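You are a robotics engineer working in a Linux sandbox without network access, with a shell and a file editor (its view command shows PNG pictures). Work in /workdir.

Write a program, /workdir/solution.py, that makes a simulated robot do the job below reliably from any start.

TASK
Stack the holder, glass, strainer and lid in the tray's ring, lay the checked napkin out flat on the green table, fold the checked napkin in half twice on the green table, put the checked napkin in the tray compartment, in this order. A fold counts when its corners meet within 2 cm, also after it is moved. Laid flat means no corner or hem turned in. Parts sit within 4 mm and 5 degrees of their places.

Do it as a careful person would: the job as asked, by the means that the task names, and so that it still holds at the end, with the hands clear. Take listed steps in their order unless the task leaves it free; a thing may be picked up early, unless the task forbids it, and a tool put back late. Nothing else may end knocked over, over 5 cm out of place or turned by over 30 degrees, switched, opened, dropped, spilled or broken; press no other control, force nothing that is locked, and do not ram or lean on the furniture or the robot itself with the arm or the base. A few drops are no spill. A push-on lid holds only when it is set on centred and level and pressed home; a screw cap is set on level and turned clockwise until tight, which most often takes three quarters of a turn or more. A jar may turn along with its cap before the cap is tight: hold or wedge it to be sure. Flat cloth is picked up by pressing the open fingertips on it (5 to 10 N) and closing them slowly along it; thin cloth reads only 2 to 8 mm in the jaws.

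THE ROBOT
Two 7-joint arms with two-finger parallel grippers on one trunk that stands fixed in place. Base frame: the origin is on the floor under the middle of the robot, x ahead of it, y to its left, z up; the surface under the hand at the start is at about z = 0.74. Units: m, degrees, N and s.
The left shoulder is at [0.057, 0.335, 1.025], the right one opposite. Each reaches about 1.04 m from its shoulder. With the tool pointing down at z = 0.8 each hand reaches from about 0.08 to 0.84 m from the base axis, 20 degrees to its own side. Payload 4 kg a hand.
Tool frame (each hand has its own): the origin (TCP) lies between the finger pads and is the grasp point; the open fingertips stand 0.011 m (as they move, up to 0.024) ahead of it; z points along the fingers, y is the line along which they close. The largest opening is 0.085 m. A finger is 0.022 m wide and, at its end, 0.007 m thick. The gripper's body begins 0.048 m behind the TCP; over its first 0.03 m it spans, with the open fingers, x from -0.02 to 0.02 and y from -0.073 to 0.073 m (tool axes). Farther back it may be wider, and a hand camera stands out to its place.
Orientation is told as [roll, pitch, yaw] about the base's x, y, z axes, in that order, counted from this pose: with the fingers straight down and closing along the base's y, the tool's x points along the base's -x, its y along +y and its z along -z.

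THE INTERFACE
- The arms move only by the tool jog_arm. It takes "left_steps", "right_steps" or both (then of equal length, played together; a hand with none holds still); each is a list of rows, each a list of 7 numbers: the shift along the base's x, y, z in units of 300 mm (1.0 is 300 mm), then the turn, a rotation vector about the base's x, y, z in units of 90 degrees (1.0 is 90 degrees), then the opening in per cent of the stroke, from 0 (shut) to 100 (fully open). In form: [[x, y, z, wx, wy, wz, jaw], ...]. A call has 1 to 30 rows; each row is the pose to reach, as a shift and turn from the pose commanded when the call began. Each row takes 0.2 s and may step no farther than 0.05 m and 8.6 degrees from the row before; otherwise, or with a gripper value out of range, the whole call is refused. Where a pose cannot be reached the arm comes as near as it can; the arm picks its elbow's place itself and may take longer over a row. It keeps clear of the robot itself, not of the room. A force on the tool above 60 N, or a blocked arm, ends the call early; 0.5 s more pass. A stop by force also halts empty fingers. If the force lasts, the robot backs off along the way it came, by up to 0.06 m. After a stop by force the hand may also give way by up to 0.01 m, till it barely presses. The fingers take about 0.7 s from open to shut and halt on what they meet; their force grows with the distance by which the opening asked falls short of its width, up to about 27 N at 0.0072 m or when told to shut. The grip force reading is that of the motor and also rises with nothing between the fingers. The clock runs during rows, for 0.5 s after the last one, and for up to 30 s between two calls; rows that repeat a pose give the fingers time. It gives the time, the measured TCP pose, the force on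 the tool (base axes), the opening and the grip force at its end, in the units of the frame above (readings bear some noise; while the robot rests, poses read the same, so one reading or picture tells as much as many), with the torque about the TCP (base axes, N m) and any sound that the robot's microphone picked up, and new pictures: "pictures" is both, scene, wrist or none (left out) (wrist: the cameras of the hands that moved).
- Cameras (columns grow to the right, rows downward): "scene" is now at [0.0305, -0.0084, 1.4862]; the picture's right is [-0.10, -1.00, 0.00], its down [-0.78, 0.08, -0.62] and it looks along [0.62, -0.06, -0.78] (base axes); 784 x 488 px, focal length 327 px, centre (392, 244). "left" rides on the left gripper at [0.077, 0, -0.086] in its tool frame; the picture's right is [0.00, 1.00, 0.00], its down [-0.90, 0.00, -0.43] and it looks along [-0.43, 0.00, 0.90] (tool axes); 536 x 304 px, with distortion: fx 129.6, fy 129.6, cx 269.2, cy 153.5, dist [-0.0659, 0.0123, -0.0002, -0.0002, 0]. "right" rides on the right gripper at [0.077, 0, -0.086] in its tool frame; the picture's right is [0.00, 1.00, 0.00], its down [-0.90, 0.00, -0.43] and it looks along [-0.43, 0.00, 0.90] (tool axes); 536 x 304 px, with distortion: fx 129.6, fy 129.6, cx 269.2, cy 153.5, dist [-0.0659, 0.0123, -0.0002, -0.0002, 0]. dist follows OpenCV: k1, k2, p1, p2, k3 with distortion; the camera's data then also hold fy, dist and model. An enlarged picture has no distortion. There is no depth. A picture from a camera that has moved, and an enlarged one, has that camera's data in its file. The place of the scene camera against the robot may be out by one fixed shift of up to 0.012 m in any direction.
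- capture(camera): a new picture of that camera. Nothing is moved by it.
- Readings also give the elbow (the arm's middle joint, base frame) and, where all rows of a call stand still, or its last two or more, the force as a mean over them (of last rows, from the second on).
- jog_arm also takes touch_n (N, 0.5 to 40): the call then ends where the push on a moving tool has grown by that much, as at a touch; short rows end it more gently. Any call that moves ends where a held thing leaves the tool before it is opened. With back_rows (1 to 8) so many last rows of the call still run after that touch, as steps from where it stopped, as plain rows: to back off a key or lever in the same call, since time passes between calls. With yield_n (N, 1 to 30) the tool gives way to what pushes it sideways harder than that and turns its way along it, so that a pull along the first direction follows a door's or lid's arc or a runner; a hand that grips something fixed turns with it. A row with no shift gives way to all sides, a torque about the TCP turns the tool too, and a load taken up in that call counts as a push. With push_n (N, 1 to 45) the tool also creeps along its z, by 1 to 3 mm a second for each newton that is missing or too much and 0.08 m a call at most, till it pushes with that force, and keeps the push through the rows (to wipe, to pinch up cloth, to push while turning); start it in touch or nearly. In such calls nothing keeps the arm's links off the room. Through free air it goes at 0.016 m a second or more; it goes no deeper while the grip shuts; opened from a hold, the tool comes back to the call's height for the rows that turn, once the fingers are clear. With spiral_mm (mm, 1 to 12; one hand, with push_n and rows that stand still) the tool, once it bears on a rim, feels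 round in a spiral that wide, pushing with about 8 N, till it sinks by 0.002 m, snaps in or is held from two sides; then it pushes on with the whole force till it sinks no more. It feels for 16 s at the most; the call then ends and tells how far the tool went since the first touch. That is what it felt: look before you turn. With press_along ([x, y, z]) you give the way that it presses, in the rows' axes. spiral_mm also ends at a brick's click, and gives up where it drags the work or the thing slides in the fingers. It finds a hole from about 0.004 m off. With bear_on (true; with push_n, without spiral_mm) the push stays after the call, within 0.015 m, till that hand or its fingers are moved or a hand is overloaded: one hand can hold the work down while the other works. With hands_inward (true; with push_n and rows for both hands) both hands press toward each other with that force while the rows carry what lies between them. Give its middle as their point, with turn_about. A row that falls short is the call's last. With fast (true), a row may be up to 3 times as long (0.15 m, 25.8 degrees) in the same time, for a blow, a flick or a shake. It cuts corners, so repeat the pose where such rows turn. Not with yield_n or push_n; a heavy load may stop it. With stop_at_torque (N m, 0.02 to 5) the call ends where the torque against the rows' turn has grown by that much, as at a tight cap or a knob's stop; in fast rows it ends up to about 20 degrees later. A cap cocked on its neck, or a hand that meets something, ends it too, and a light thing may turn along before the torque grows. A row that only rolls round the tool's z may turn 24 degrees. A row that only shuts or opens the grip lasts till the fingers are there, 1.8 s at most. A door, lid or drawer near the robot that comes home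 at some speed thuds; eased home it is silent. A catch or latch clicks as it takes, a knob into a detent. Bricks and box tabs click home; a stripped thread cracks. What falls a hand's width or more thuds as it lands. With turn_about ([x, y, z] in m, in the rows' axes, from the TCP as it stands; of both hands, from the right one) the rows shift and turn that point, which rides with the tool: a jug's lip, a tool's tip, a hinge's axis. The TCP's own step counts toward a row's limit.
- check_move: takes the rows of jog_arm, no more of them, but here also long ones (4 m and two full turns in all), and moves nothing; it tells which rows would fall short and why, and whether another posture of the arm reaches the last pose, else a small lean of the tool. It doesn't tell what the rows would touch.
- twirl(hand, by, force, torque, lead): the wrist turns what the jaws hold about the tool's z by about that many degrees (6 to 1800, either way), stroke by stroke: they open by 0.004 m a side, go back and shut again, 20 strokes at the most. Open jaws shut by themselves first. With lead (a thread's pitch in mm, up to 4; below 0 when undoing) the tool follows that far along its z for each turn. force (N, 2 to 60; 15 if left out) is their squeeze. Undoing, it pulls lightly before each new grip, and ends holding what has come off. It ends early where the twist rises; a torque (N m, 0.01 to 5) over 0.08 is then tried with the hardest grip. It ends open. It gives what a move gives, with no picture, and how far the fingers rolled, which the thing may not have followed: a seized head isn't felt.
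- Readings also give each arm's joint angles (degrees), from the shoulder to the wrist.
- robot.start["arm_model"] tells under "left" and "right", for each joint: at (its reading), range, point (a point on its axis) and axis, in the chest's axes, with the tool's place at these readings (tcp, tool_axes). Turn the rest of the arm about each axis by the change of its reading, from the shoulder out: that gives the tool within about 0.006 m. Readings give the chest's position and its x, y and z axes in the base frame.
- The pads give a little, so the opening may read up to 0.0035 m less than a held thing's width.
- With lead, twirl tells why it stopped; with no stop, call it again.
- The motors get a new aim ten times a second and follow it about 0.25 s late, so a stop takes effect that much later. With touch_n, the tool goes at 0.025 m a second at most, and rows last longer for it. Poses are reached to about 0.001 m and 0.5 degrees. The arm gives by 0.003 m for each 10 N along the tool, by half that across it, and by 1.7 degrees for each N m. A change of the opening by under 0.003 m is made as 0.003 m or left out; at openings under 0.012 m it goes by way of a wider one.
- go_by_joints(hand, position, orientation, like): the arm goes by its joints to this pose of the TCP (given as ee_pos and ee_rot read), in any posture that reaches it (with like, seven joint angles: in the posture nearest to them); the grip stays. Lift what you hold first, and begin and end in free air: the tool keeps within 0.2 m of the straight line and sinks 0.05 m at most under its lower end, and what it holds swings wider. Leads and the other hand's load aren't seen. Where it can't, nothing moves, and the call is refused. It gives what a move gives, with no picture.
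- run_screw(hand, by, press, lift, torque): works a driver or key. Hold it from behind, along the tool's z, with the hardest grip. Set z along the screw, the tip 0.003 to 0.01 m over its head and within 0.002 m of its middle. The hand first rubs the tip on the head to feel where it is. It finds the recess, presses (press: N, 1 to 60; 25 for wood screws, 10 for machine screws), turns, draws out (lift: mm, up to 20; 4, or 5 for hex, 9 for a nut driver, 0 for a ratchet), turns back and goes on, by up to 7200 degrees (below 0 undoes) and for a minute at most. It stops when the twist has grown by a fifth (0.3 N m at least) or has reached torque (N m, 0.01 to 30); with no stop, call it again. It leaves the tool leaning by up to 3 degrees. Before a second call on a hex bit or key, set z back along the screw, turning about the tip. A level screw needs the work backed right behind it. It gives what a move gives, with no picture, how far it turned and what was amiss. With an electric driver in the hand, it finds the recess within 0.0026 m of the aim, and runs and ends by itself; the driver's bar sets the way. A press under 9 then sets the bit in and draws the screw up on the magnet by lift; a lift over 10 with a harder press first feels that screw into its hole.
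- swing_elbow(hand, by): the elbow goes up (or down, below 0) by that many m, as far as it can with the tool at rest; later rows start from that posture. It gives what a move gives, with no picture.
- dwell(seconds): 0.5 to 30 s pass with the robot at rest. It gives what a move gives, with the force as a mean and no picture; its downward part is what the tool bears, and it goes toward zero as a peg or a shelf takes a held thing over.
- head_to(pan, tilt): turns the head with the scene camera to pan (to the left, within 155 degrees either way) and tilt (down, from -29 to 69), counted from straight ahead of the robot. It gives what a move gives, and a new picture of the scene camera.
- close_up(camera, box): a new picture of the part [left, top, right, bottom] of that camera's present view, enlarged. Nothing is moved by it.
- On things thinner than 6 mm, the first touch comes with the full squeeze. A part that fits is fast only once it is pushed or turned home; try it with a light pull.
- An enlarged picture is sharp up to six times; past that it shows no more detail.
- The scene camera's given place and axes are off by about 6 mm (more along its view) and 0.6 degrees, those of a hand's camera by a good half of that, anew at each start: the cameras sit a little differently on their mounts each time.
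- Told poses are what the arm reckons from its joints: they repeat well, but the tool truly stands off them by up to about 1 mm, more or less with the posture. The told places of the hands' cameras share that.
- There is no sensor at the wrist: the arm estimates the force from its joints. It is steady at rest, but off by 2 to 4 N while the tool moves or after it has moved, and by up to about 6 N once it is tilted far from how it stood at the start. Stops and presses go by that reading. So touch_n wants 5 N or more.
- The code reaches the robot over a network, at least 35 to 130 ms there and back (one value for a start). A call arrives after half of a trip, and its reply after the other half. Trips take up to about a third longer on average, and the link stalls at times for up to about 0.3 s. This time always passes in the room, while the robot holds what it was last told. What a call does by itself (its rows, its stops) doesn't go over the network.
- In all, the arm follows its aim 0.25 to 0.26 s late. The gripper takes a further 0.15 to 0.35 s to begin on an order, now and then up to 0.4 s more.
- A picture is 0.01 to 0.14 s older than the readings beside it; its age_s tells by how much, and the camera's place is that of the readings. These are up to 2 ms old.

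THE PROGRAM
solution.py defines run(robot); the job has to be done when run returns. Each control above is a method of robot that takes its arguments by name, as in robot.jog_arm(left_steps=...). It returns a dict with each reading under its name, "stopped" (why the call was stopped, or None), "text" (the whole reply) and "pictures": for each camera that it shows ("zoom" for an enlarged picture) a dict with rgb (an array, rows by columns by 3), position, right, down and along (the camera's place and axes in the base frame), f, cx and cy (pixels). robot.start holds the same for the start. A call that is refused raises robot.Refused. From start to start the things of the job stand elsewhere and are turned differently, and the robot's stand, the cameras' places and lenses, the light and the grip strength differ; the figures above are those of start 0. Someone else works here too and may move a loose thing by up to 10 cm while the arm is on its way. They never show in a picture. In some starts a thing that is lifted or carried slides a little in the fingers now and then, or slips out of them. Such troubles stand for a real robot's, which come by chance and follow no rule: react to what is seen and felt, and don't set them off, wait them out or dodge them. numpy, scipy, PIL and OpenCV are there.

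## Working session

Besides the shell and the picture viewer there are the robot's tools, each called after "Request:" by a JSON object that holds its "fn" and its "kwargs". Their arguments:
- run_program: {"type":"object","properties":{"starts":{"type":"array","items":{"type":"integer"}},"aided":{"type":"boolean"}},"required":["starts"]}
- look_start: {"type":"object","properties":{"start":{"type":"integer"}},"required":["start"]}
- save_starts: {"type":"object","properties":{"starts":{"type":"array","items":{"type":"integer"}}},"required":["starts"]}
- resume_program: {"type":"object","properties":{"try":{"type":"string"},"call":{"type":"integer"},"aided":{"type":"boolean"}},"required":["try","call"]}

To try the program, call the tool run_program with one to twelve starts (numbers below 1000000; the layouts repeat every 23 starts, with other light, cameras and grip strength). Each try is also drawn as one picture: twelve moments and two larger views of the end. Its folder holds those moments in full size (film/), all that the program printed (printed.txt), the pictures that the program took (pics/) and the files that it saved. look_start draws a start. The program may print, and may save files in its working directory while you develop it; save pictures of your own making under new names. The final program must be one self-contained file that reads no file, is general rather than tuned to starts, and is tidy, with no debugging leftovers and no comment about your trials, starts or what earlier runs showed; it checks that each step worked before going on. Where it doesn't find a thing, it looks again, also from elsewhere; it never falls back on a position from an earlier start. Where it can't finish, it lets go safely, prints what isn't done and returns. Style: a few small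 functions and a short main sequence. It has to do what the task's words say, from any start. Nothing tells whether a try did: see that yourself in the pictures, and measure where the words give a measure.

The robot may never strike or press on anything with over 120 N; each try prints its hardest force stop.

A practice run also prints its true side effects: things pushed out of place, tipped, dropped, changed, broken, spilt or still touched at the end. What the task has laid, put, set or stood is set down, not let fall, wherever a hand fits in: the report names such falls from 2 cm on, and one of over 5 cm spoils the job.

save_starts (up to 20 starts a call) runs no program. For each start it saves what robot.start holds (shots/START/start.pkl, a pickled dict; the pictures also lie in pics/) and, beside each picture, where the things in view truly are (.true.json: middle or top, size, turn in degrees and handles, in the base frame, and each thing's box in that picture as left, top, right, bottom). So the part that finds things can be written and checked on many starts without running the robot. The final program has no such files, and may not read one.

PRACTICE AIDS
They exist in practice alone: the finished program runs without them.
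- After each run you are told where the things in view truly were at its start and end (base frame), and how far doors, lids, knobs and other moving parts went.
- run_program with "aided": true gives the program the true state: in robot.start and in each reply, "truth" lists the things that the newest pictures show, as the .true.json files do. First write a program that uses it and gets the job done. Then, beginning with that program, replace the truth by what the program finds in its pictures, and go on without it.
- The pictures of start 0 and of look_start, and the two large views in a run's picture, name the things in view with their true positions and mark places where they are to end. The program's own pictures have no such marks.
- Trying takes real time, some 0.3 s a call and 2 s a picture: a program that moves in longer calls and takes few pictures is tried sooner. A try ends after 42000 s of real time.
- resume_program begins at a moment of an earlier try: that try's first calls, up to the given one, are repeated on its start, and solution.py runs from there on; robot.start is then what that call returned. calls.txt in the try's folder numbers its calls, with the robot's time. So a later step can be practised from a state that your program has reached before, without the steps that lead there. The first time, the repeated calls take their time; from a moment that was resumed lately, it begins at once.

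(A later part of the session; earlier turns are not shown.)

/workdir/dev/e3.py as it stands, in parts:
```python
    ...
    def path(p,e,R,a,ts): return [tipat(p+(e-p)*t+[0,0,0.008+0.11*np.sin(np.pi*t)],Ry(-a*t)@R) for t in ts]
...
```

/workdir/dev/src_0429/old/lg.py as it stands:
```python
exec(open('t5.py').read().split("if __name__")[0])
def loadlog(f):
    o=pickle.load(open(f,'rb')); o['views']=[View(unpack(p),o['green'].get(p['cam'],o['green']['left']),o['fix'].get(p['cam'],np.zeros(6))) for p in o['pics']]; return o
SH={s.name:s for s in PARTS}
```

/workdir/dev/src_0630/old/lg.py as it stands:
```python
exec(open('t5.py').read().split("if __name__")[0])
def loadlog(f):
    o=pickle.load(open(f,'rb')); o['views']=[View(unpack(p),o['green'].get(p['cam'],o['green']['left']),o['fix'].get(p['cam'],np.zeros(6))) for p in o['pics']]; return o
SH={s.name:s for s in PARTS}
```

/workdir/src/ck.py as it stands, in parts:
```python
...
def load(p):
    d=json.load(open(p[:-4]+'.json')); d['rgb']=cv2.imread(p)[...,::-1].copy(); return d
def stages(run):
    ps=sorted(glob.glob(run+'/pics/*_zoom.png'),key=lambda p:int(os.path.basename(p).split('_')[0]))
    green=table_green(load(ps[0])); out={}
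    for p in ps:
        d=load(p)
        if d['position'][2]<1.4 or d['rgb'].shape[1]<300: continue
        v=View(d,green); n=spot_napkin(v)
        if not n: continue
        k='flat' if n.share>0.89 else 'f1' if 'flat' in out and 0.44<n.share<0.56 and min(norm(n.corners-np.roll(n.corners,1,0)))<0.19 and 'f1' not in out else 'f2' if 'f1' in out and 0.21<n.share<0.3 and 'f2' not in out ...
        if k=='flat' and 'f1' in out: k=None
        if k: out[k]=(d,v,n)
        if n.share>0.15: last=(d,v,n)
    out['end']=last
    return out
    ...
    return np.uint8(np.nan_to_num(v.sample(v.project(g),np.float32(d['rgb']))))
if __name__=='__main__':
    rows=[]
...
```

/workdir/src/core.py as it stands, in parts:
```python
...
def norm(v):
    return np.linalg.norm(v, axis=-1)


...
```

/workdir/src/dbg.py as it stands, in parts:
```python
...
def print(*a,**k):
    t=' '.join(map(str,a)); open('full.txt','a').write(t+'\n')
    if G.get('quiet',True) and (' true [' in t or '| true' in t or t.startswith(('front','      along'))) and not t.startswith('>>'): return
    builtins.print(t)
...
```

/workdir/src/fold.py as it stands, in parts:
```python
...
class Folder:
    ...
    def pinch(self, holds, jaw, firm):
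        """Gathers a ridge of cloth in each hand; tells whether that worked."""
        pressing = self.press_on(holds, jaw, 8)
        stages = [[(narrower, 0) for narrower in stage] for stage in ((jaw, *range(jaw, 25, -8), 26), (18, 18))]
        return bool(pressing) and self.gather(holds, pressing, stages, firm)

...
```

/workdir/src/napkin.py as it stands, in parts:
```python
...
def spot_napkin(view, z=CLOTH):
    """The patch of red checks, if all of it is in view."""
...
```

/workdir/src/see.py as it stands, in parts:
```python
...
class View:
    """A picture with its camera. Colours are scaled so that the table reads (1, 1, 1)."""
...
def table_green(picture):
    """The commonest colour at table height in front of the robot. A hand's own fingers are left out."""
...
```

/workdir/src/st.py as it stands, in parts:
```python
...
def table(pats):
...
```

View /tmp/a.png

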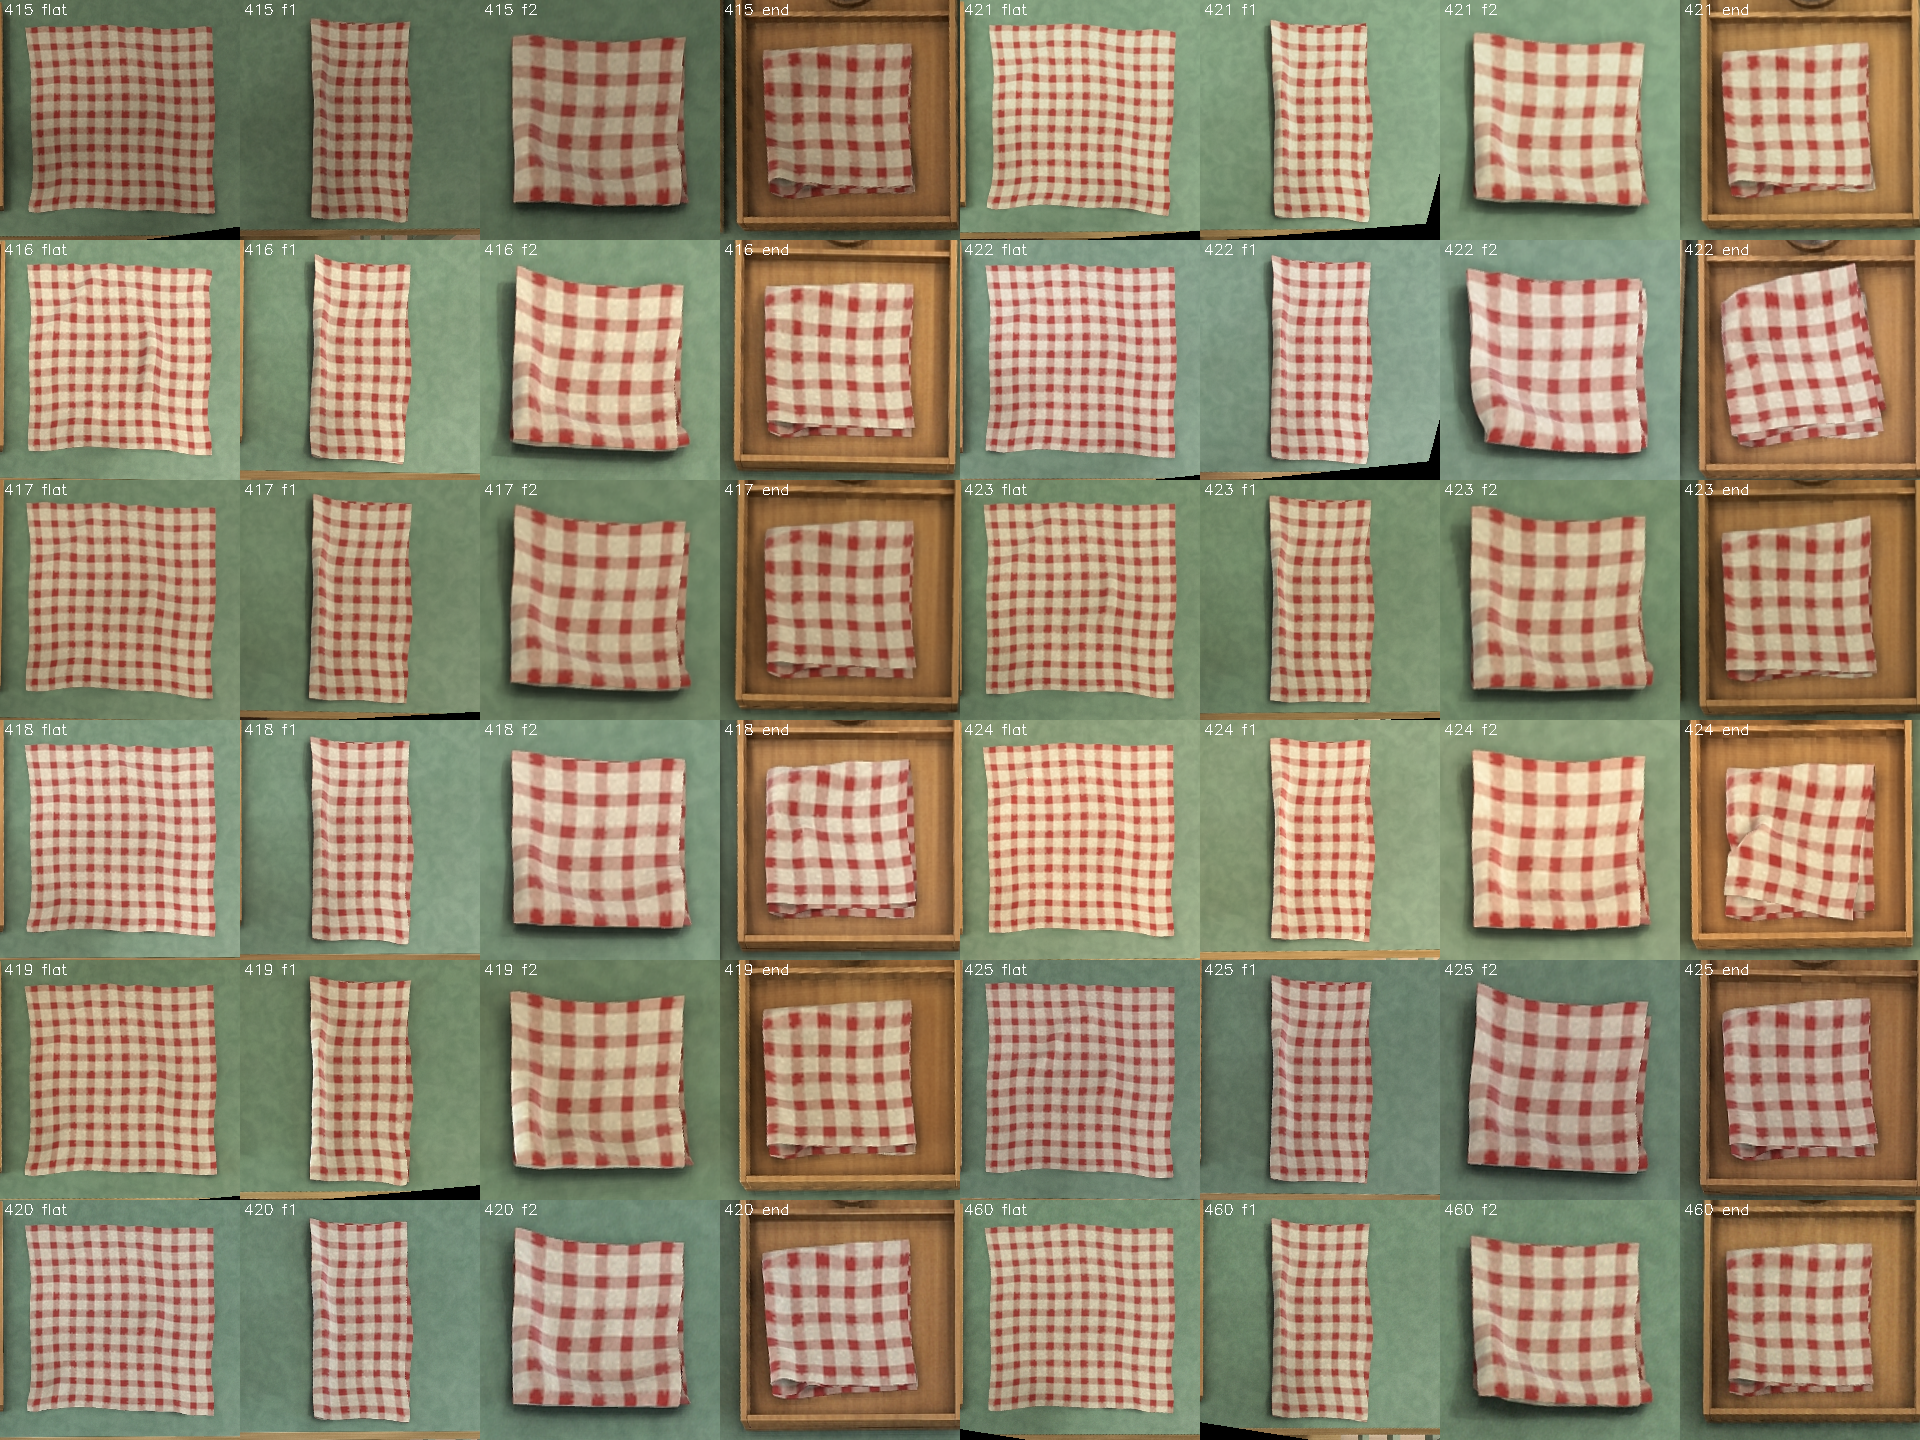

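View /tmp/b.png

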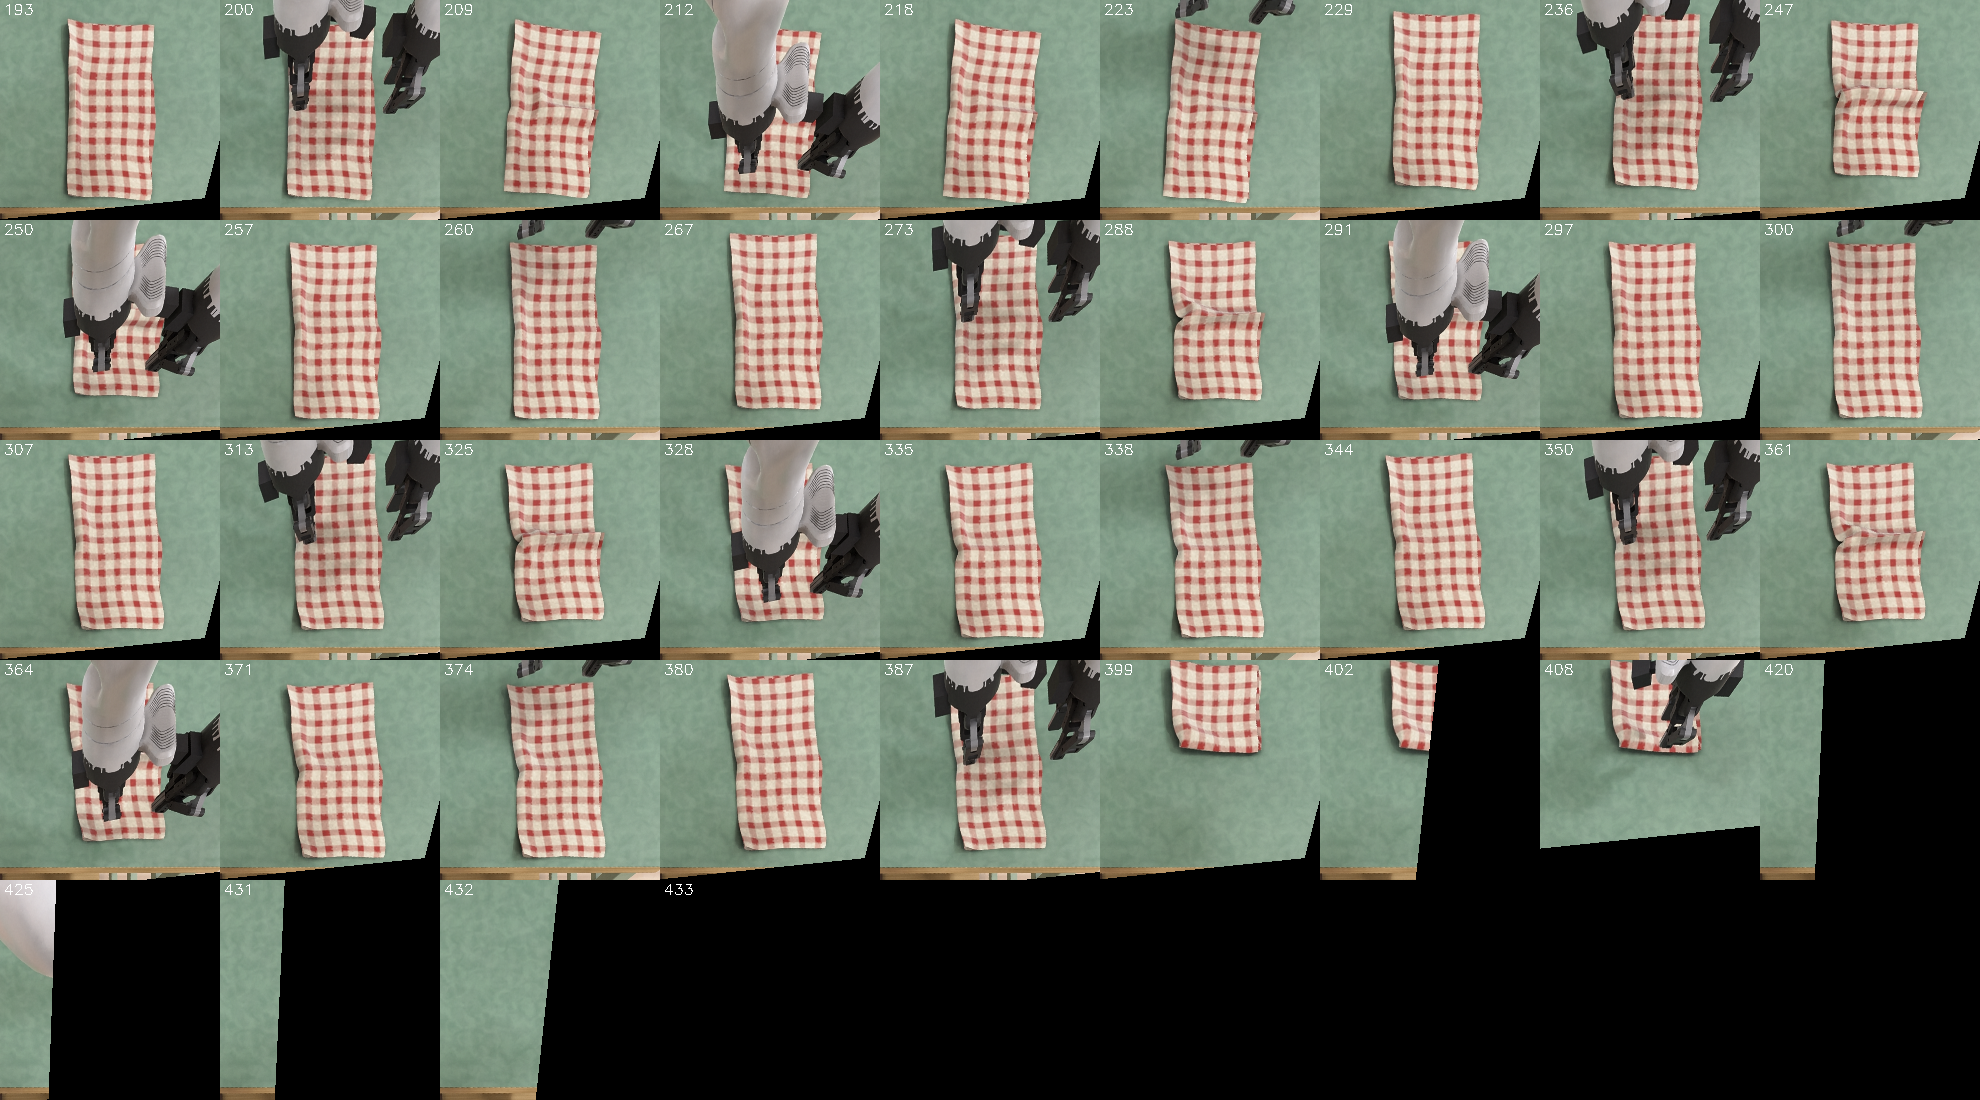

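```bash
cd /workdir/src; python3 - <<'E'
import glob,cv2,numpy as np,os
rows=[]
for s in (424,422):
    ps=sorted(glob.glob(f'/workdir/runs/126_start{s}/pics/*_zoom.png'),key=lambda p:int(os.path.basename(p).split('_')[0]))
    print([os.path.basename(p)[:3] for p in ps[-9:]])
    ims=[]
    for p in ps[-8:-2]:
        im=cv2.imread(p); h,w=im.shape[:2]; im=cv2.resize(im[int(h*.08):int(h*.92),int(w*.18):int(w*.82)],(600,490)); cv2.putText(im,f'{s} '+os.path.basename(p)[:3],(5,20),0,0.7,(255,255,255),2); ims.append(im)
    rows.append(np.hstack(ims[:3])); rows.append(np.hstack(ims[3:]))
cv2.imwrite('/tmp/a.png',np.vstack([rows[0],rows[1],rows[3]]))
E
```

```text
['205', '208', '212', '214', '227', '231', '238', '239', '240']
['399', '402', '406', '408', '420', '425', '431', '432', '433']
```

View /tmp/a.png

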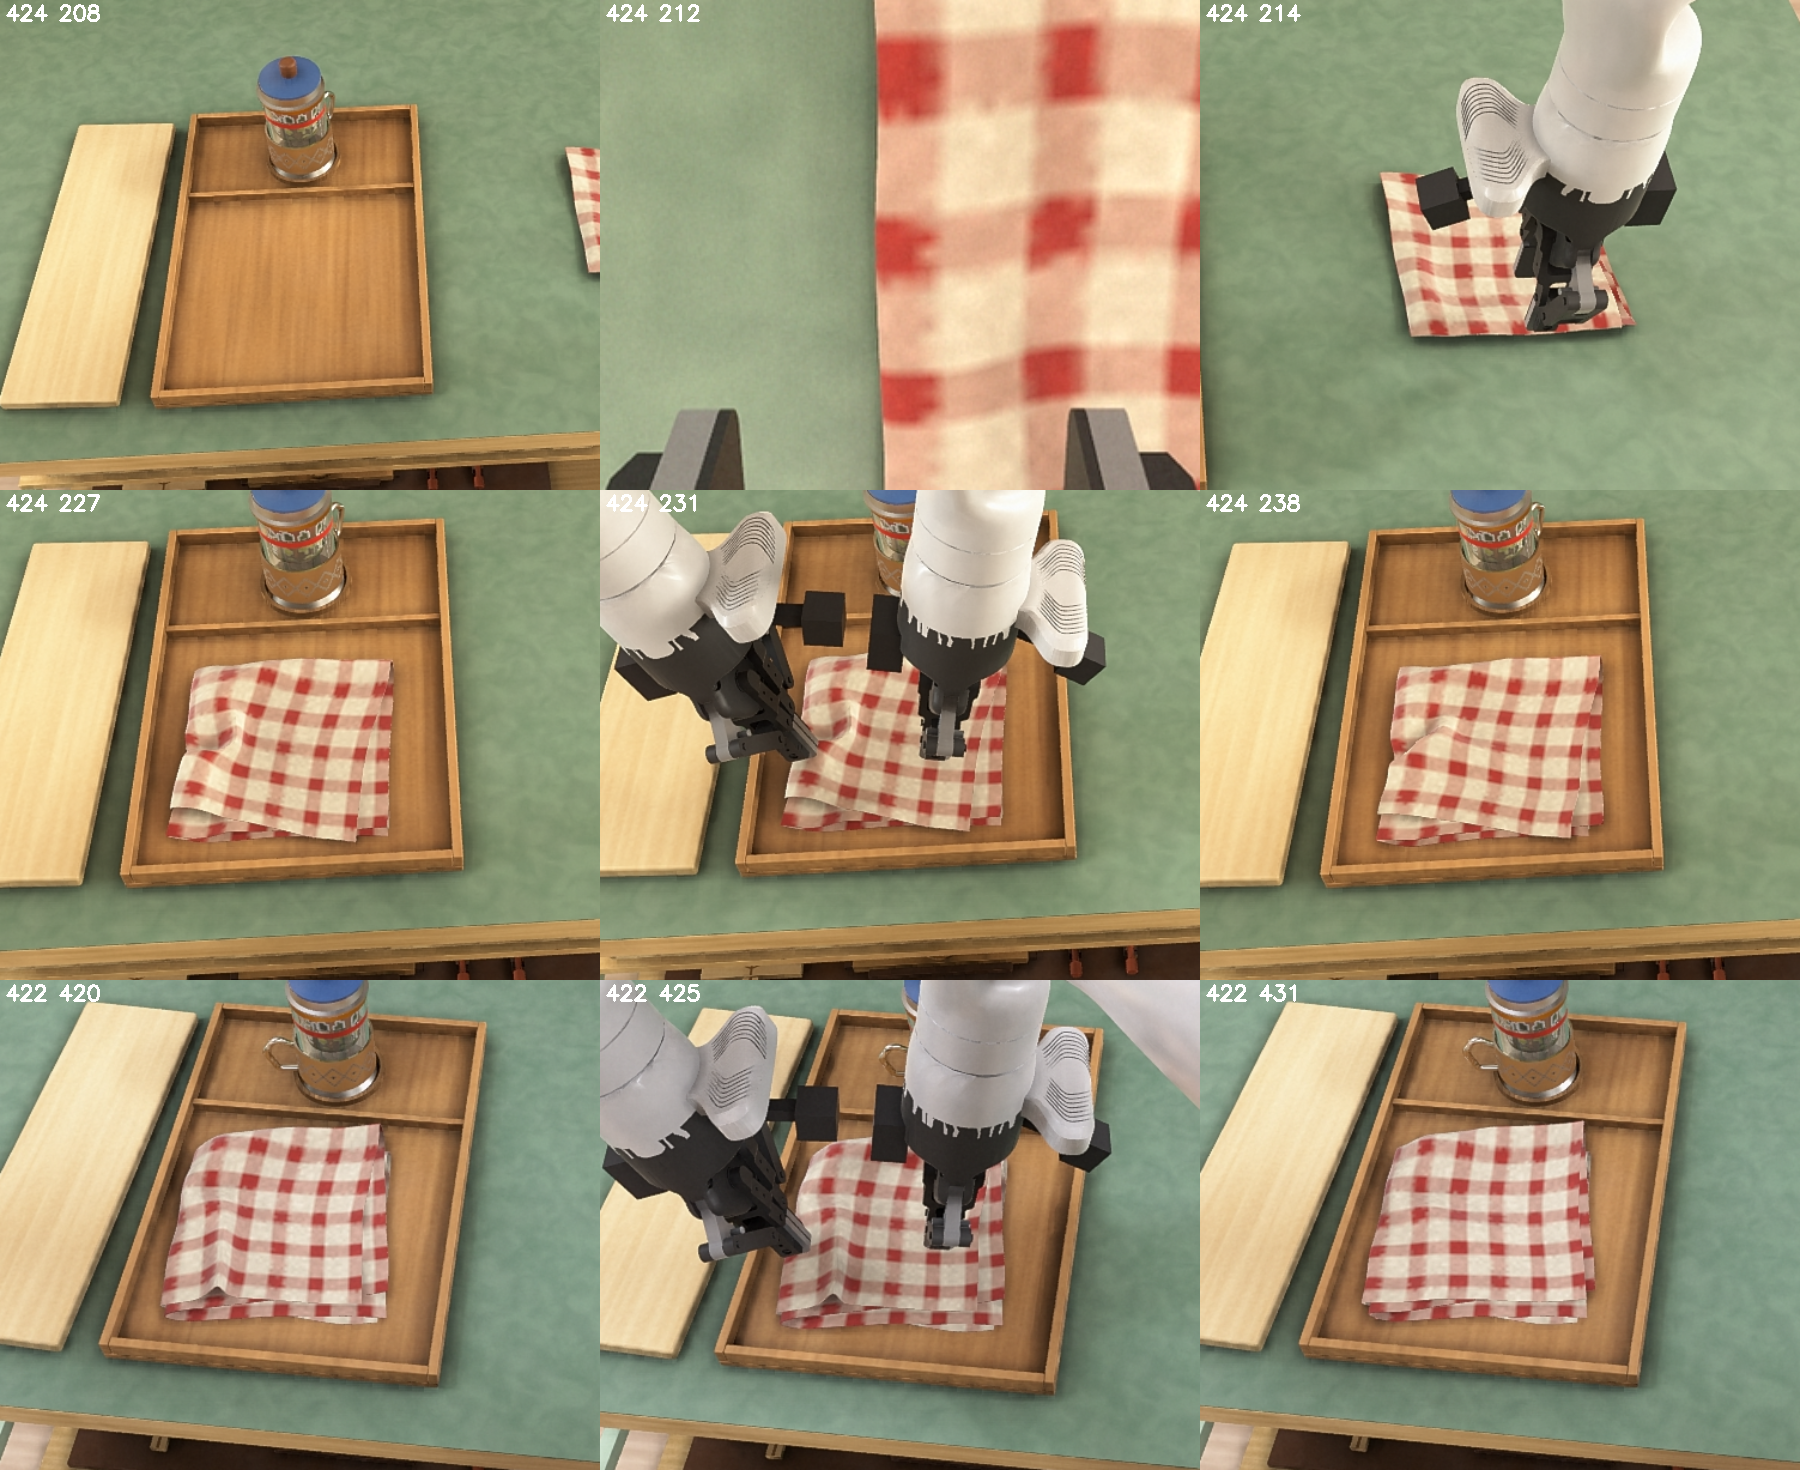

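```bash
cd /workdir/src; cat lg.py | cut -c1-220; cat > cr.py <<'E'
"""Left wrist views of the strip's crease before each fold-2 pinch."""
from ck import *
def creases(run):
    ps=sorted(glob.glob(run+'/pics/*_zoom.png'),key=lambda p:int(os.path.basename(p).split('_')[0]))
    green=table_green(load(ps[0])); n=None; flat=False; out=[]; k=0
    for p in ps:
        d=load(p)
        if d['position'][2]>1.4:
            m=spot_napkin(View(d,green)); k=0
            if m and m.share>0.89: flat=True
            n=m if m and flat and 0.44<m.share<0.56 and min(norm(m.corners-np.roll(m.corners,1,0)))<0.19 else None
        elif n is not None and k==0:
            k=1; out.append((p,d,n))
    return out
if __name__=='__main__':
    ims=[]
    for r in sys.argv[1:]:
        for p,d,n in creases(glob.glob('/workdir/runs/'+r)[0]):
            im=d['rgb']; h,w=im.shape[:2]; im=cv2.resize(im[:,int(w*.15):int(w*.85)],(320,260),interpolation=cv2.INTER_AREA); cv2.putText(im,r[-3:]+' '+os.path.basename(p)[:3],(3,16),0,0.6,(0,0,0),2); ims.append(im)
    ims+=[ims[0]*0]*(-len(ims)%6)
    cv2.imwrite('/tmp/a.png',np.vstack([np.hstack(ims[i:i+6]) for i in range(0,len(ims),6)])[...,::-1]); print(len(ims))
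E
python3 cr.py 126_start422 121_start432 102_start373 102_start374 126_start415 126_start416 126_start417 126_start419 126_start420 126_start421
```

```text
exec(''.join(open(f).read() for f in open('ALL').read().split()))
import sys,time,glob; from dd import *
np.set_printoptions(precision=4,suppress=True,linewidth=150)
def loadlog(f):
    if not f.endswith('.pkl'): f=glob.glob(f'/workdir/runs/{f}*/log.pkl')[0]
    o=pickle.load(open(f,'rb')); g=lambda c:o['green']['left'] if o['green'].get(c) is None else o['green'][c]
    o['views']=[View(unpack(p),g(p['cam']),o['fix'].get(p['cam'],np.zeros(6))) for p in o['pics']]; return o
SH={s.name:s for s in PARTS}
def rgb(v): return (v.image*[100,120,100]).clip(0,255).astype(np.uint8).copy()
def draw(v,sh,foot,ax,n=400,half=0.06):
    c=foot+ax*sh.height/2; u=v.project(c); s=half*v.f/norm(c-v.position); k=n/(2*s)
    M=np.array([[k,0,n/2-k*u[0]],[0,k,n/2-k*u[1]]]); im=(cv2.warpAffine(v.image,M,(n,n),flags=cv2.INTER_CUBIC)*[100,120,100]).clip(0,255).astype(np.uint8).copy()
    d=v.position-foot; e=unit(d-(d@ax)*ax); P=sh.marks@np.array([e,np.cross(ax,e),ax,foot])
    e=np.degrees(np.arctan2(d@ax-sh.height/2,norm(d-(d@ax)*ax))); W=sh.weights(norm(c-v.position))[int((e+92)/4)]
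    for u,w in zip(v.project(P)*k+M[:,2],W):
        if w>0.0003 and np.isfinite(u).all() and abs(u).max()<1e4: cv2.circle(im,tuple(map(int,u.round())),1,(255,0,255),-1)
    return im
36
```

View /tmp/a.png

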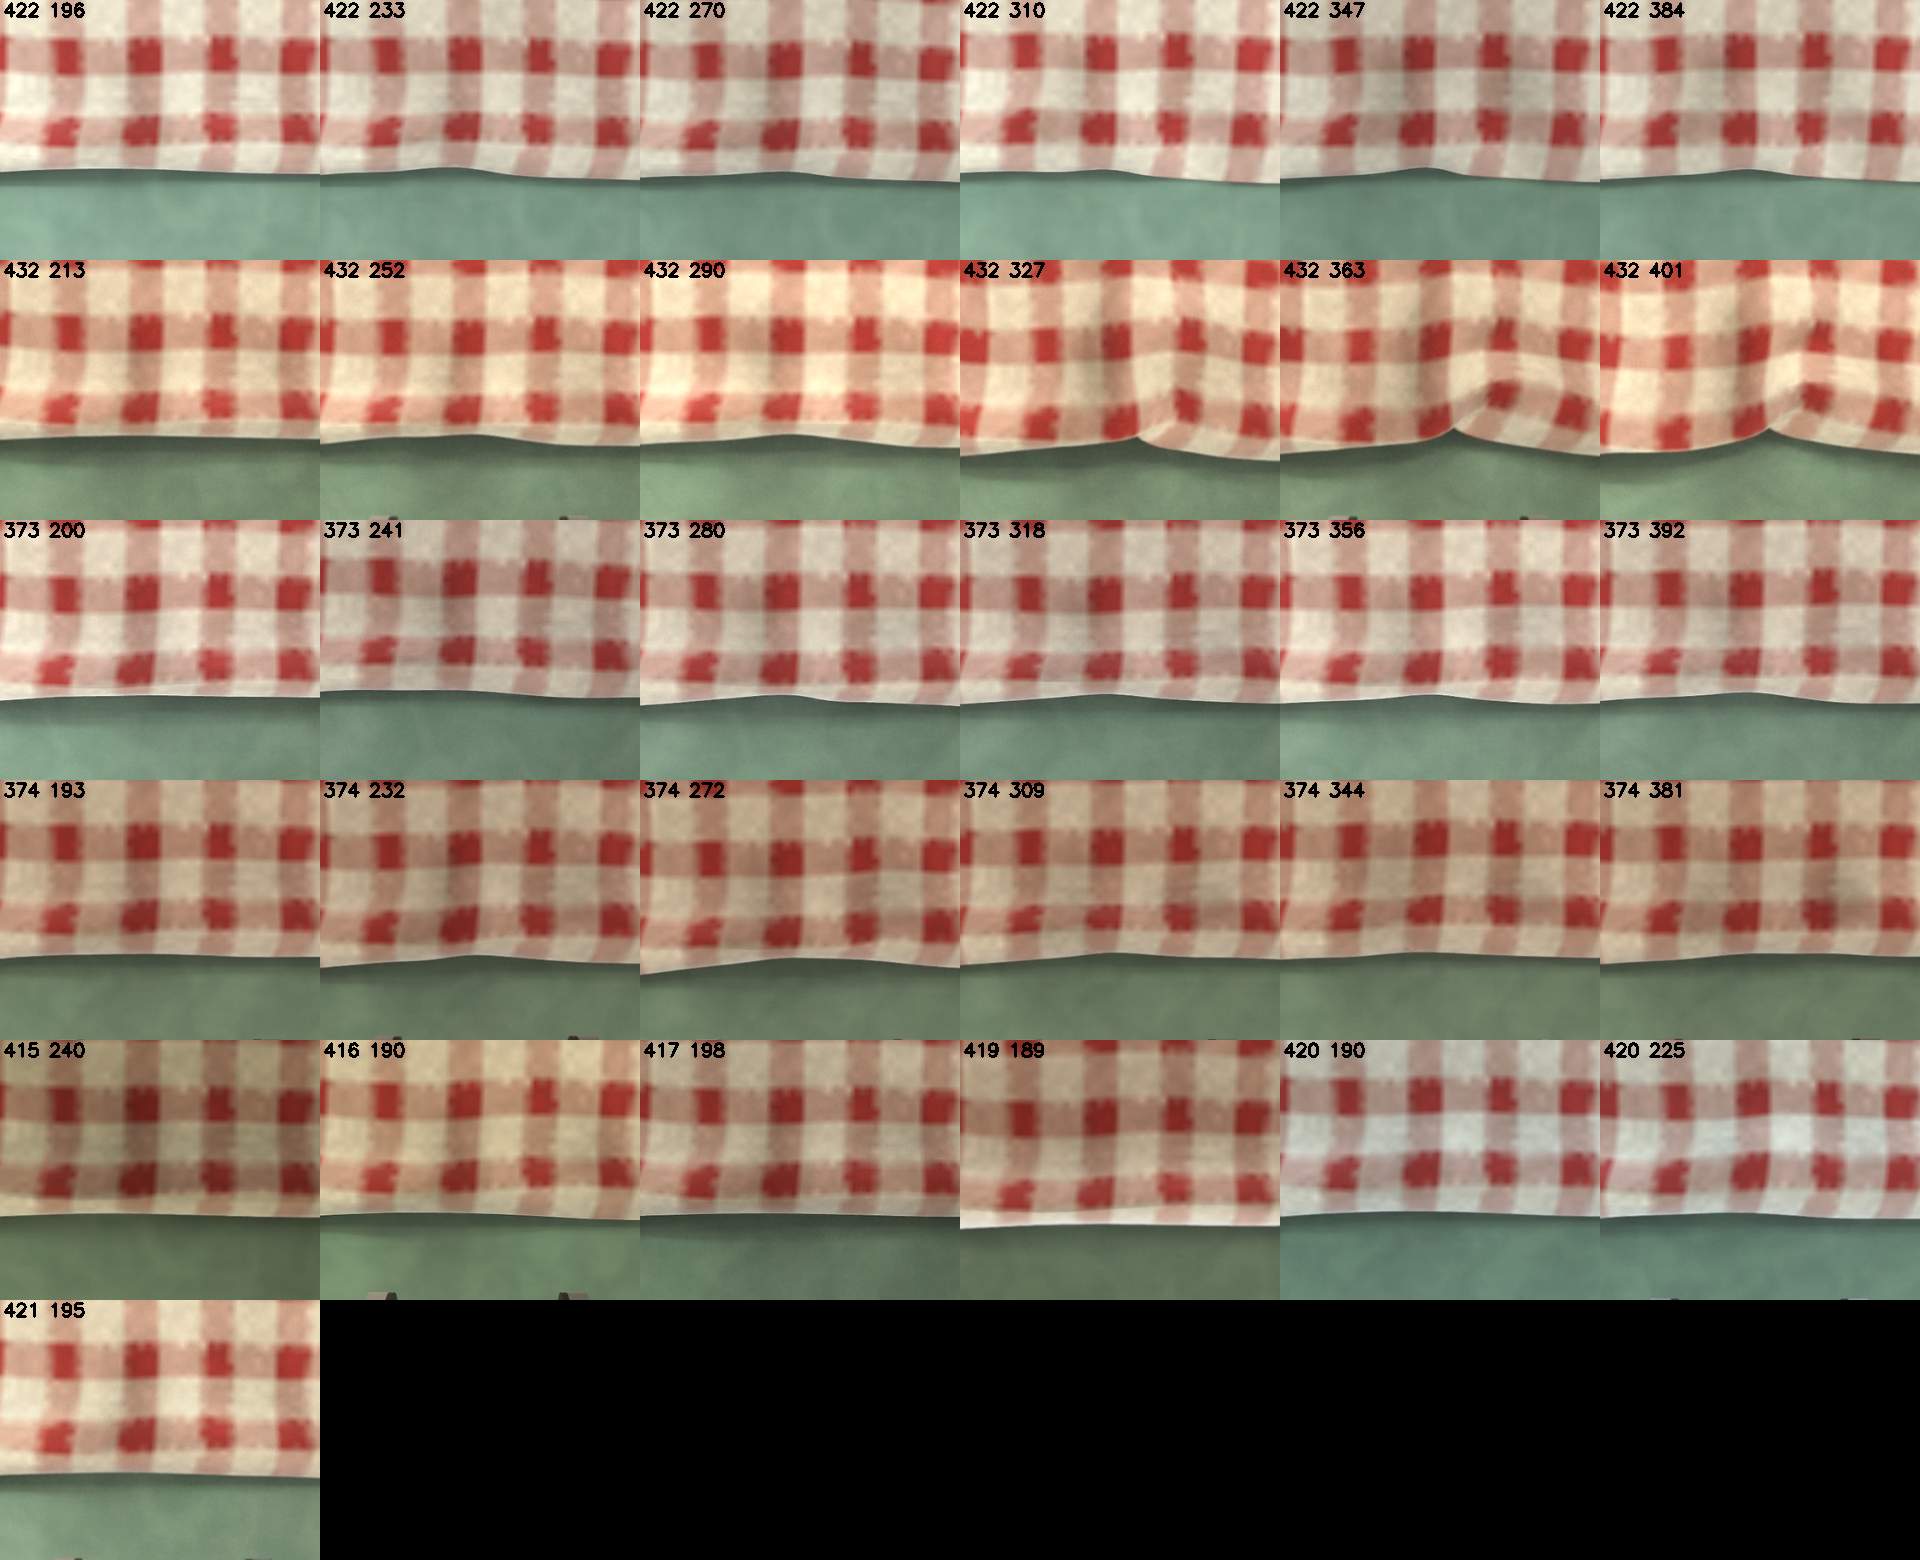

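```bash
cd /workdir/src; for r in 088 096 097; do f=$(ls -d ../runs/${r}_* | head -1); awk '/^def dev/{c++} c>=2' $f/solution.py | tail -12 | cut -c1-260; echo; done; python3 - <<'E'
from st import *
for r in table(['088','089','09','100','101','102','114']):
    if not r['f1'] or not r['pin'] or not r['gr']: continue
    L=[round(p[0][0]*1e4) for p in r['pin']]; hang=round(r['gr'][-1][0][0]*1e4)
    print(r['run'],r['f1'][0][0],r['f1'][1][0],'sh',r['sh'][0][0],L,hang,'THIN' if min(L+[hang])<22 else '',r['f2'],r['top'],r['lay'][:44] if r['lay'] else '')
E
```

```text
    f.pinch=lambda holds,*a:pi({h:(p+[v['dx']/(1000 if h=='right' else 2000),0,0],x) for h,(p,x) in holds.items()},*a)
    f.lay_down=lambda end,way,ahead,first,last:ld(end+[0.003*(v['roll']-43),0,0],way,ahead,first,(v['roll'],)*2)
    def g3(holds,*a):
        r=ga(holds,*a)
        if len(holds)==1: packet(f,'scooped',180,False)
        return r
    f.gather=g3
    try: f.fold_again()
    finally: packet(f,'fold2',180,False)
    sp=Napkin.span; Napkin.span=lambda n,p,w:sp(n,p-leftward(w)*v['side']/1000,w)
    try: f.put_away()
    finally: packet(f,'final',85,False)

    def s2(stations,pull=0.0):
        sw(stations,pull)
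        if pull and v['lose']!='no':
            h=v['lose']; v['lose']='no'; f.arms.move(h,jaw=25); f.arms.move(h,jaw=0); raise Slipped('test')
    def s3():
        peek(f,'lost'); rel('lost'); st(); rel('straight'); c,_=corners()
        print('## straight',[np.round((c[a]-c[b])[:2]*1000).astype(int).tolist() for a,b in ((3,0),(2,1),(1,0))])
    f.swing=s2; f.straighten=s3
    try: f.fold_again()
    finally: packet(f,f"fold2 top {round(TRUTH['checked napkin']['top_z']*1000-740)}",180,False)
    try: f.put_away()
    finally: packet(f,'final',88,False); print('## box',np.round((f.napkin.corners-f.middle)[:,:2]*1000).astype(int).tolist())

def dev(robot):
    G['loud']=1; f=folder(robot,'096_start357',False); f.stand_back=lambda:None; f.arms.jaw.update(left=30,right=30); f.look(); filming(f)
    f.scoop(towards(180))

088:208 -1 2 sh [-0.1, 3.0] [24] 24  10 None 1 {'roll': 57, 'dx': 0, 'side': -25}
088:209 4 15 sh [0.9, 1.2] [29] 29  None None 2 {'roll': 43, 'dx': 0, 'side': 25}
088:210 -2 1 sh [2.2, 2.4] [36] 36  14 None 3 {'roll': 57, 'dx': 2, 'side': 25}
088:214 5 6 sh [3.0, 2.8] [21] 21 THIN 5 None 7 {'roll': 43, 'dx': 0, 'side': 0}
088:215 1 8 sh [3.7, 3.7] [20] 20 THIN 70 None 8 {'roll': 57, 'dx': 0, 'side': 25}
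088:216 1 2 sh [3.4, 0.6] [49] 24  14 None 9 {'roll': 43, 'dx': 2, 'side': -25}
088:219 -1 2 sh [-0.3, 1.5] [49] 24  13 None 12 {'roll': 57, 'dx': 2, 'side': 0}
088:220 1 3 sh [-0.2, 3.4] [73] 21 THIN 22 None 13 {'roll': 43, 'dx': 2, 'side': 0}
088:221 -5 1 sh [2.0, 1.7] [24] 24  18 None 14 {'roll': 43, 'dx': 0, 'side': -25}
088:222 0 3 sh [0.4, 1.6] [28] 28  26 None 15 {'roll': 57, 'dx': 0, 'side': 0}
088:223 1 2 sh [1.6, 6.1] [53] 29  17 None 16 {'roll': 43, 'dx': 2, 'side': 25}
088:225 0 0 sh [1.7, 2.4] [35] 32  12 None 18 {'roll': 57, 'dx': 2, 'side': -25}
089:231 -1 1 sh [-1.1, 4.8] [48] 39  8 None 1 {'mode': 'rot', 'first': 1}
089:232 -3 3 sh [0.8, 1.5] [30] 22  15 None 2 {'mode': 'in8', 'first': 0}
089:233 4 4 sh [3.8, 0.7] [39] 16 THIN 18 None 3 {'mode': 'in8', 'first': 3}
089:237 -2 5 sh [-0.4, 2.6] [24] 24  12 None 7 {'mode': 'in5', 'first': 0}
089:238 0 -2 sh [1.3, 4.2] [41] 36  12 None 8 {'mode': 'in8', 'first': 1}
089:239 -2 2 sh [2.0, 2.5] [28] 28  17 None 9 {'mode': 'rot', 'first': 2}
089:242 -2 2 sh [2.6, 2.0] [23] 23  18 None 12 {'mode': 'in5', 'first': 3}
089:243 -1 3 sh [1.0, 6.8] [35] 35  20 None 13 {'mode': 'in5', 'first': 2}
089:244 -2 3 sh [1.8, 5.1] [31] 27  17 None 14 {'mode': 'rot', 'first': 0}
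089:245 1 4 sh [2.0, 2.5] [75] 24  12 None 15 {'mode': 'in5', 'first': 1}
089:246 -1 2 sh [0.6, 4.6] [49] 40  15 None 16 {'mode': 'in8', 'first': 2}
089:248 -1 6 sh [3.0, 1.5] [29] 29  8 None 18 {'mode': 'rot', 'first': 3}
090:254 1 1 sh [-0.2, 3.1] [40] 36  20 None 1 {'prof': 'P1', 'mode': 'rot'}
090:255 0 1 sh [2.6, 1.2] [19] 19 THIN 18 None 2 {'prof': 'P2', 'mode': 'in8'}
090:256 0 1 sh [2.0, 1.5] [51] 43  18 None 3 {'prof': 'P2', 'mode': 'rot'}
090:260 0 3 sh [0.8, 3.1] [46] 34  22 None 7 {'prof': 'P1', 'mode': 'in8'}
090:261 -3 -3 sh [1.7, 0.7] [44] 40  6 None 8 {'prof': 'P2', 'mode': 'rot'}
090:262 0 0 sh [2.4, 2.1] [23] 23  25 None 9 {'prof': 'P1', 'mode': 'in8'}
090:265 -5 2 sh [1.3, 1.2] [35] 32  24 None 12 {'prof': 'P1', 'mode': 'rot'}
090:266 2 4 sh [2.4, 2.7] [251, 34] 30  28 None 13 {'prof': 'P1', 'mode': 'in8'}
090:267 -1 2 sh [0.3, 2.0] [27] 23  21 None 14 {'prof': 'P1', 'mode': 'in8'}
090:268 1 4 sh [2.0, 2.4] [37] 33  26 None 15 {'prof': 'P1', 'mode': 'rot'}
090:269 -1 1 sh [1.5, 3.1] [68] 23  16 None 16 {'prof': 'P2', 'mode': 'in8'}
090:271 0 5 sh [2.5, 2.1] [28] 28  15 None 18 {'prof': 'P1', 'mode': 'rot'}
091:277 2 0 sh [0.2, 2.0] [24] 24  7 None 1 {'mode': 'in8', 'jaw': 50, 'len': 22}
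091:278 7 11 sh [-0.1, 0.3] [68] 24  None None 2 {'mode': 'rot', 'jaw': 44, 'len': 22}
091:279 4 7 sh [3.7, 1.8] [35] 32  10 None 3 {'mode': 'rot', 'jaw': 50, 'len': 19}
091:283 -4 3 sh [-1.3, 3.3] [32] 32  9 None 7 {'mode': 'base', 'jaw': 44, 'len': 22}
091:284 2 0 sh [0.5, 2.6] [19] 19 THIN 15 None 8 {'mode': 'rot', 'jaw': 50, 'len': 22}
091:285 1 4 sh [2.4, 1.5] [261, 23] 23  22 None 9 {'mode': 'in8', 'jaw': 44, 'len': 19}
091:288 -5 2 sh [-1.0, 1.6] [44] 22  13 None 12 {'mode': 'base', 'jaw': 50, 'len': 19}
091:290 -3 0 sh [0.8, 2.6] [46] 42  12 None 14 {'mode': 'in8', 'jaw': 44, 'len': 22}
091:291 2 5 sh [0.8, 1.1] [21] 21 THIN 15 None 15 {'mode': 'base', 'jaw': 50, 'len': 22}
091:292 3 11 sh [5.8, 2.3] [52] 43  10 None 16 {'mode': 'rot', 'jaw': 44, 'len': 19}
091:294 1 1 sh [2.9, 1.1] [51] 27  9 None 18 {'mode': 'in8', 'jaw': 50, 'len': 19}
094:300 0 1 sh [0.1, 2.5] [33] 19 THIN None 39 1 {'tow': 0, 'inset': 1}
094:301 -2 2 sh [1.6, 1.9] [23] 23  21 20 2 {'tow': 80, 'inset': -2}
094:302 0 -2 sh [1.1, 2.3] [45] 24  70 19 3 {'tow': 80, 'inset': 1}
094:306 0 3 sh [-0.3, 2.4] [23] 23  11 16 7 {'tow': 90, 'inset': -2}
094:307 -3 0 sh [-0.0, 2.2] [24] 24  15 22 8 {'tow': 80, 'inset': 1}
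094:311 -4 1 sh [-0.2, 2.7] [28] 28  11 24 12 {'tow': 90, 'inset': 1}
094:312 -2 4 sh [1.5, 2.5] [24] 24  14 24 13 {'tow': 90, 'inset': -2}
094:313 -5 1 sh [1.3, 1.4] [23] 23  9 24 14 {'tow': 0, 'inset': -2}
094:314 3 2 sh [4.3, 2.0] [23] 20 THIN 55 30 15 {'tow': 90, 'inset': 1}
094:315 0 3 sh [3.1, 2.1] [24] 24  44 19 16 {'tow': 80, 'inset': -2}
094:317 0 -1 sh [-0.2, 2.1] [32] 32  10 15 18 {'tow': 0, 'inset': 1}
095:323 1 1 sh [-0.2, 2.9] [45, 27] 25  None 23 1 {'first': 40}
095:324 -2 3 sh [1.6, 3.2] [261, 12] 0 THIN 77 53 2 {'first': 60}
095:325 2 5 sh [1.3, 2.1] [32] 32  12 16 3 {'first': 40}
095:329 -2 5 sh [1.1, 4.0] [33] 33  4 16 7 {'first': 60}
095:330 -2 1 sh [-1.0, 2.9] [35] 35  14 16 8 {'first': 40}
095:331 1 3 sh [1.2, 4.1] [28] 28  14 15 9 {'first': 60}
095:334 -6 2 sh [-0.9, 3.7] [56] 23  11 17 12 {'first': 40}
095:336 1 4 sh [-0.3, 1.7] [39] 31  7 14 14 {'first': 60}
095:337 -1 3 sh [2.4, 1.5] [35] 32  13 19 15 {'first': 40}
095:338 -2 2 sh [1.6, 3.6] [36] 25  16 21 16 {'first': 60}
096:346 0 1 sh [0.8, 2.2] [23, 41] 41  8 14 1 {'lose': 'left'}
096:347 0 3 sh [3.0, 4.3] [59, 31] 31  7 15 2 {'lose': 'right'}
096:348 1 7 sh [2.9, 2.0] [24, 24] 24  7 17 3 {'lose': 'right'}
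096:352 1 3 sh [1.0, 2.7] [36] 36  7 16 7 {'lose': 'no'}
096:353 2 6 sh [4.4, 3.6] [28, 24] 24  9 16 8 {'lose': 'right'}
096:354 -5 1 sh [1.4, 3.1] [24, 24] 24  14 17 9 {'lose': 'left'}
096:357 -5 2 sh [-1.1, 4.7] [27] 27  12 14 12 {'lose': 'no'}
096:358 3 3 sh [2.3, 2.8] [19] 19 THIN 36 42 13 {'lose': 'no'}
096:360 0 4 sh [1.0, 4.3] [24] 24  7 16 15 {'lose': 'no'}
096:361 1 9 sh [3.8, 5.5] [36, 36] 33  10 18 16 {'lose': 'right'}
096:363 2 5 sh [3.2, 3.3] [39, 39] 31  7 16 18 {'lose': 'left'}
102:368 0 3 sh [1.8, 1.9] [23] 23  8 15 0 {'out': 0.005}
102:372 -3 -7 sh [0.5, 0.6] [32] 32  8 31 4 {'out': 0.007}
102:373 4 2 sh [2.6, 2.4] [17, 20, 17, 17, 17, 28] 28 THIN 9 16 5 {'out': 0.005}
102:374 3 3 sh [1.0, 2.1] [20, 20, 28, 260, 25, 17] 17 THIN 18 27 6 {'out': 0.007}
102:378 -4 1 sh [1.2, 2.1] [32] 32  9 15 10 {'out': 0.005}
102:379 -5 3 sh [0.3, 3.7] [45] 39  13 18 11 {'out': 0.007}
102:384 -1 3 sh [1.8, 1.6] [40] 32  8 17 16 {'out': 0.005}
102:385 -6 1 sh [0.2, 2.0] [24] 24  11 16 17 {'out': 0.005}
102:387 -4 -3 sh [1.4, 1.6] [16, 24] 24 THIN 15 26 19 {'out': 0.007}
102:388 1 2 sh [1.4, 1.6] [40] 36  7 16 20 {'out': 0.005}
102:389 -3 1 sh [1.2, 1.8] [32] 29  11 17 21 {'out': 0.007}
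102:390 -2 2 sh [1.5, 2.5] [52] 23  9 15 22 {'out': 0.005}
114:403 -3 1 sh [0.8, 4.4] [23] 23  14 19 12 {'ins': 0.001}
114:404 0 2 sh [2.5, 2.3] [257, 53] 24  14 19 13 {'ins': 0.003}
114:405 -2 3 sh [1.3, 2.9] [65, 31] 31  18 29 14 {'ins': 0.001}
114:406 0 2 sh [1.4, 2.5] [29] 29  17 16 15 {'ins': 0.003}
114:407 -2 2 sh [1.7, 2.2] [25] 25  9 19 16 {'ins': 0.001}
114:408 -3 2 sh [-0.3, 5.9] [23] 23  11 16 17 {'ins': 0.003}
114:409 -6 1 sh [-0.1, 3.2] [32] 32  14 19 18 {'ins': 0.001}
114:410 0 1 sh [2.4, 1.2] [27] 27  13 15 19 {'ins': 0.003}
114:411 -2 0 sh [1.9, 1.5] [28] 28  6 16 20 {'ins': 0.001}
114:412 -3 -1 sh [-1.9, 4.7] [53] 23  10 16 21 {'ins': 0.003}
114:413 -2 2 sh [0.6, 4.8] [24] 24  9 17 22 {'ins': 0.001}
114:414 0 0 sh [-1.0, 2.7] [27] 27  9 15 0 {'ins': 0.003}
```

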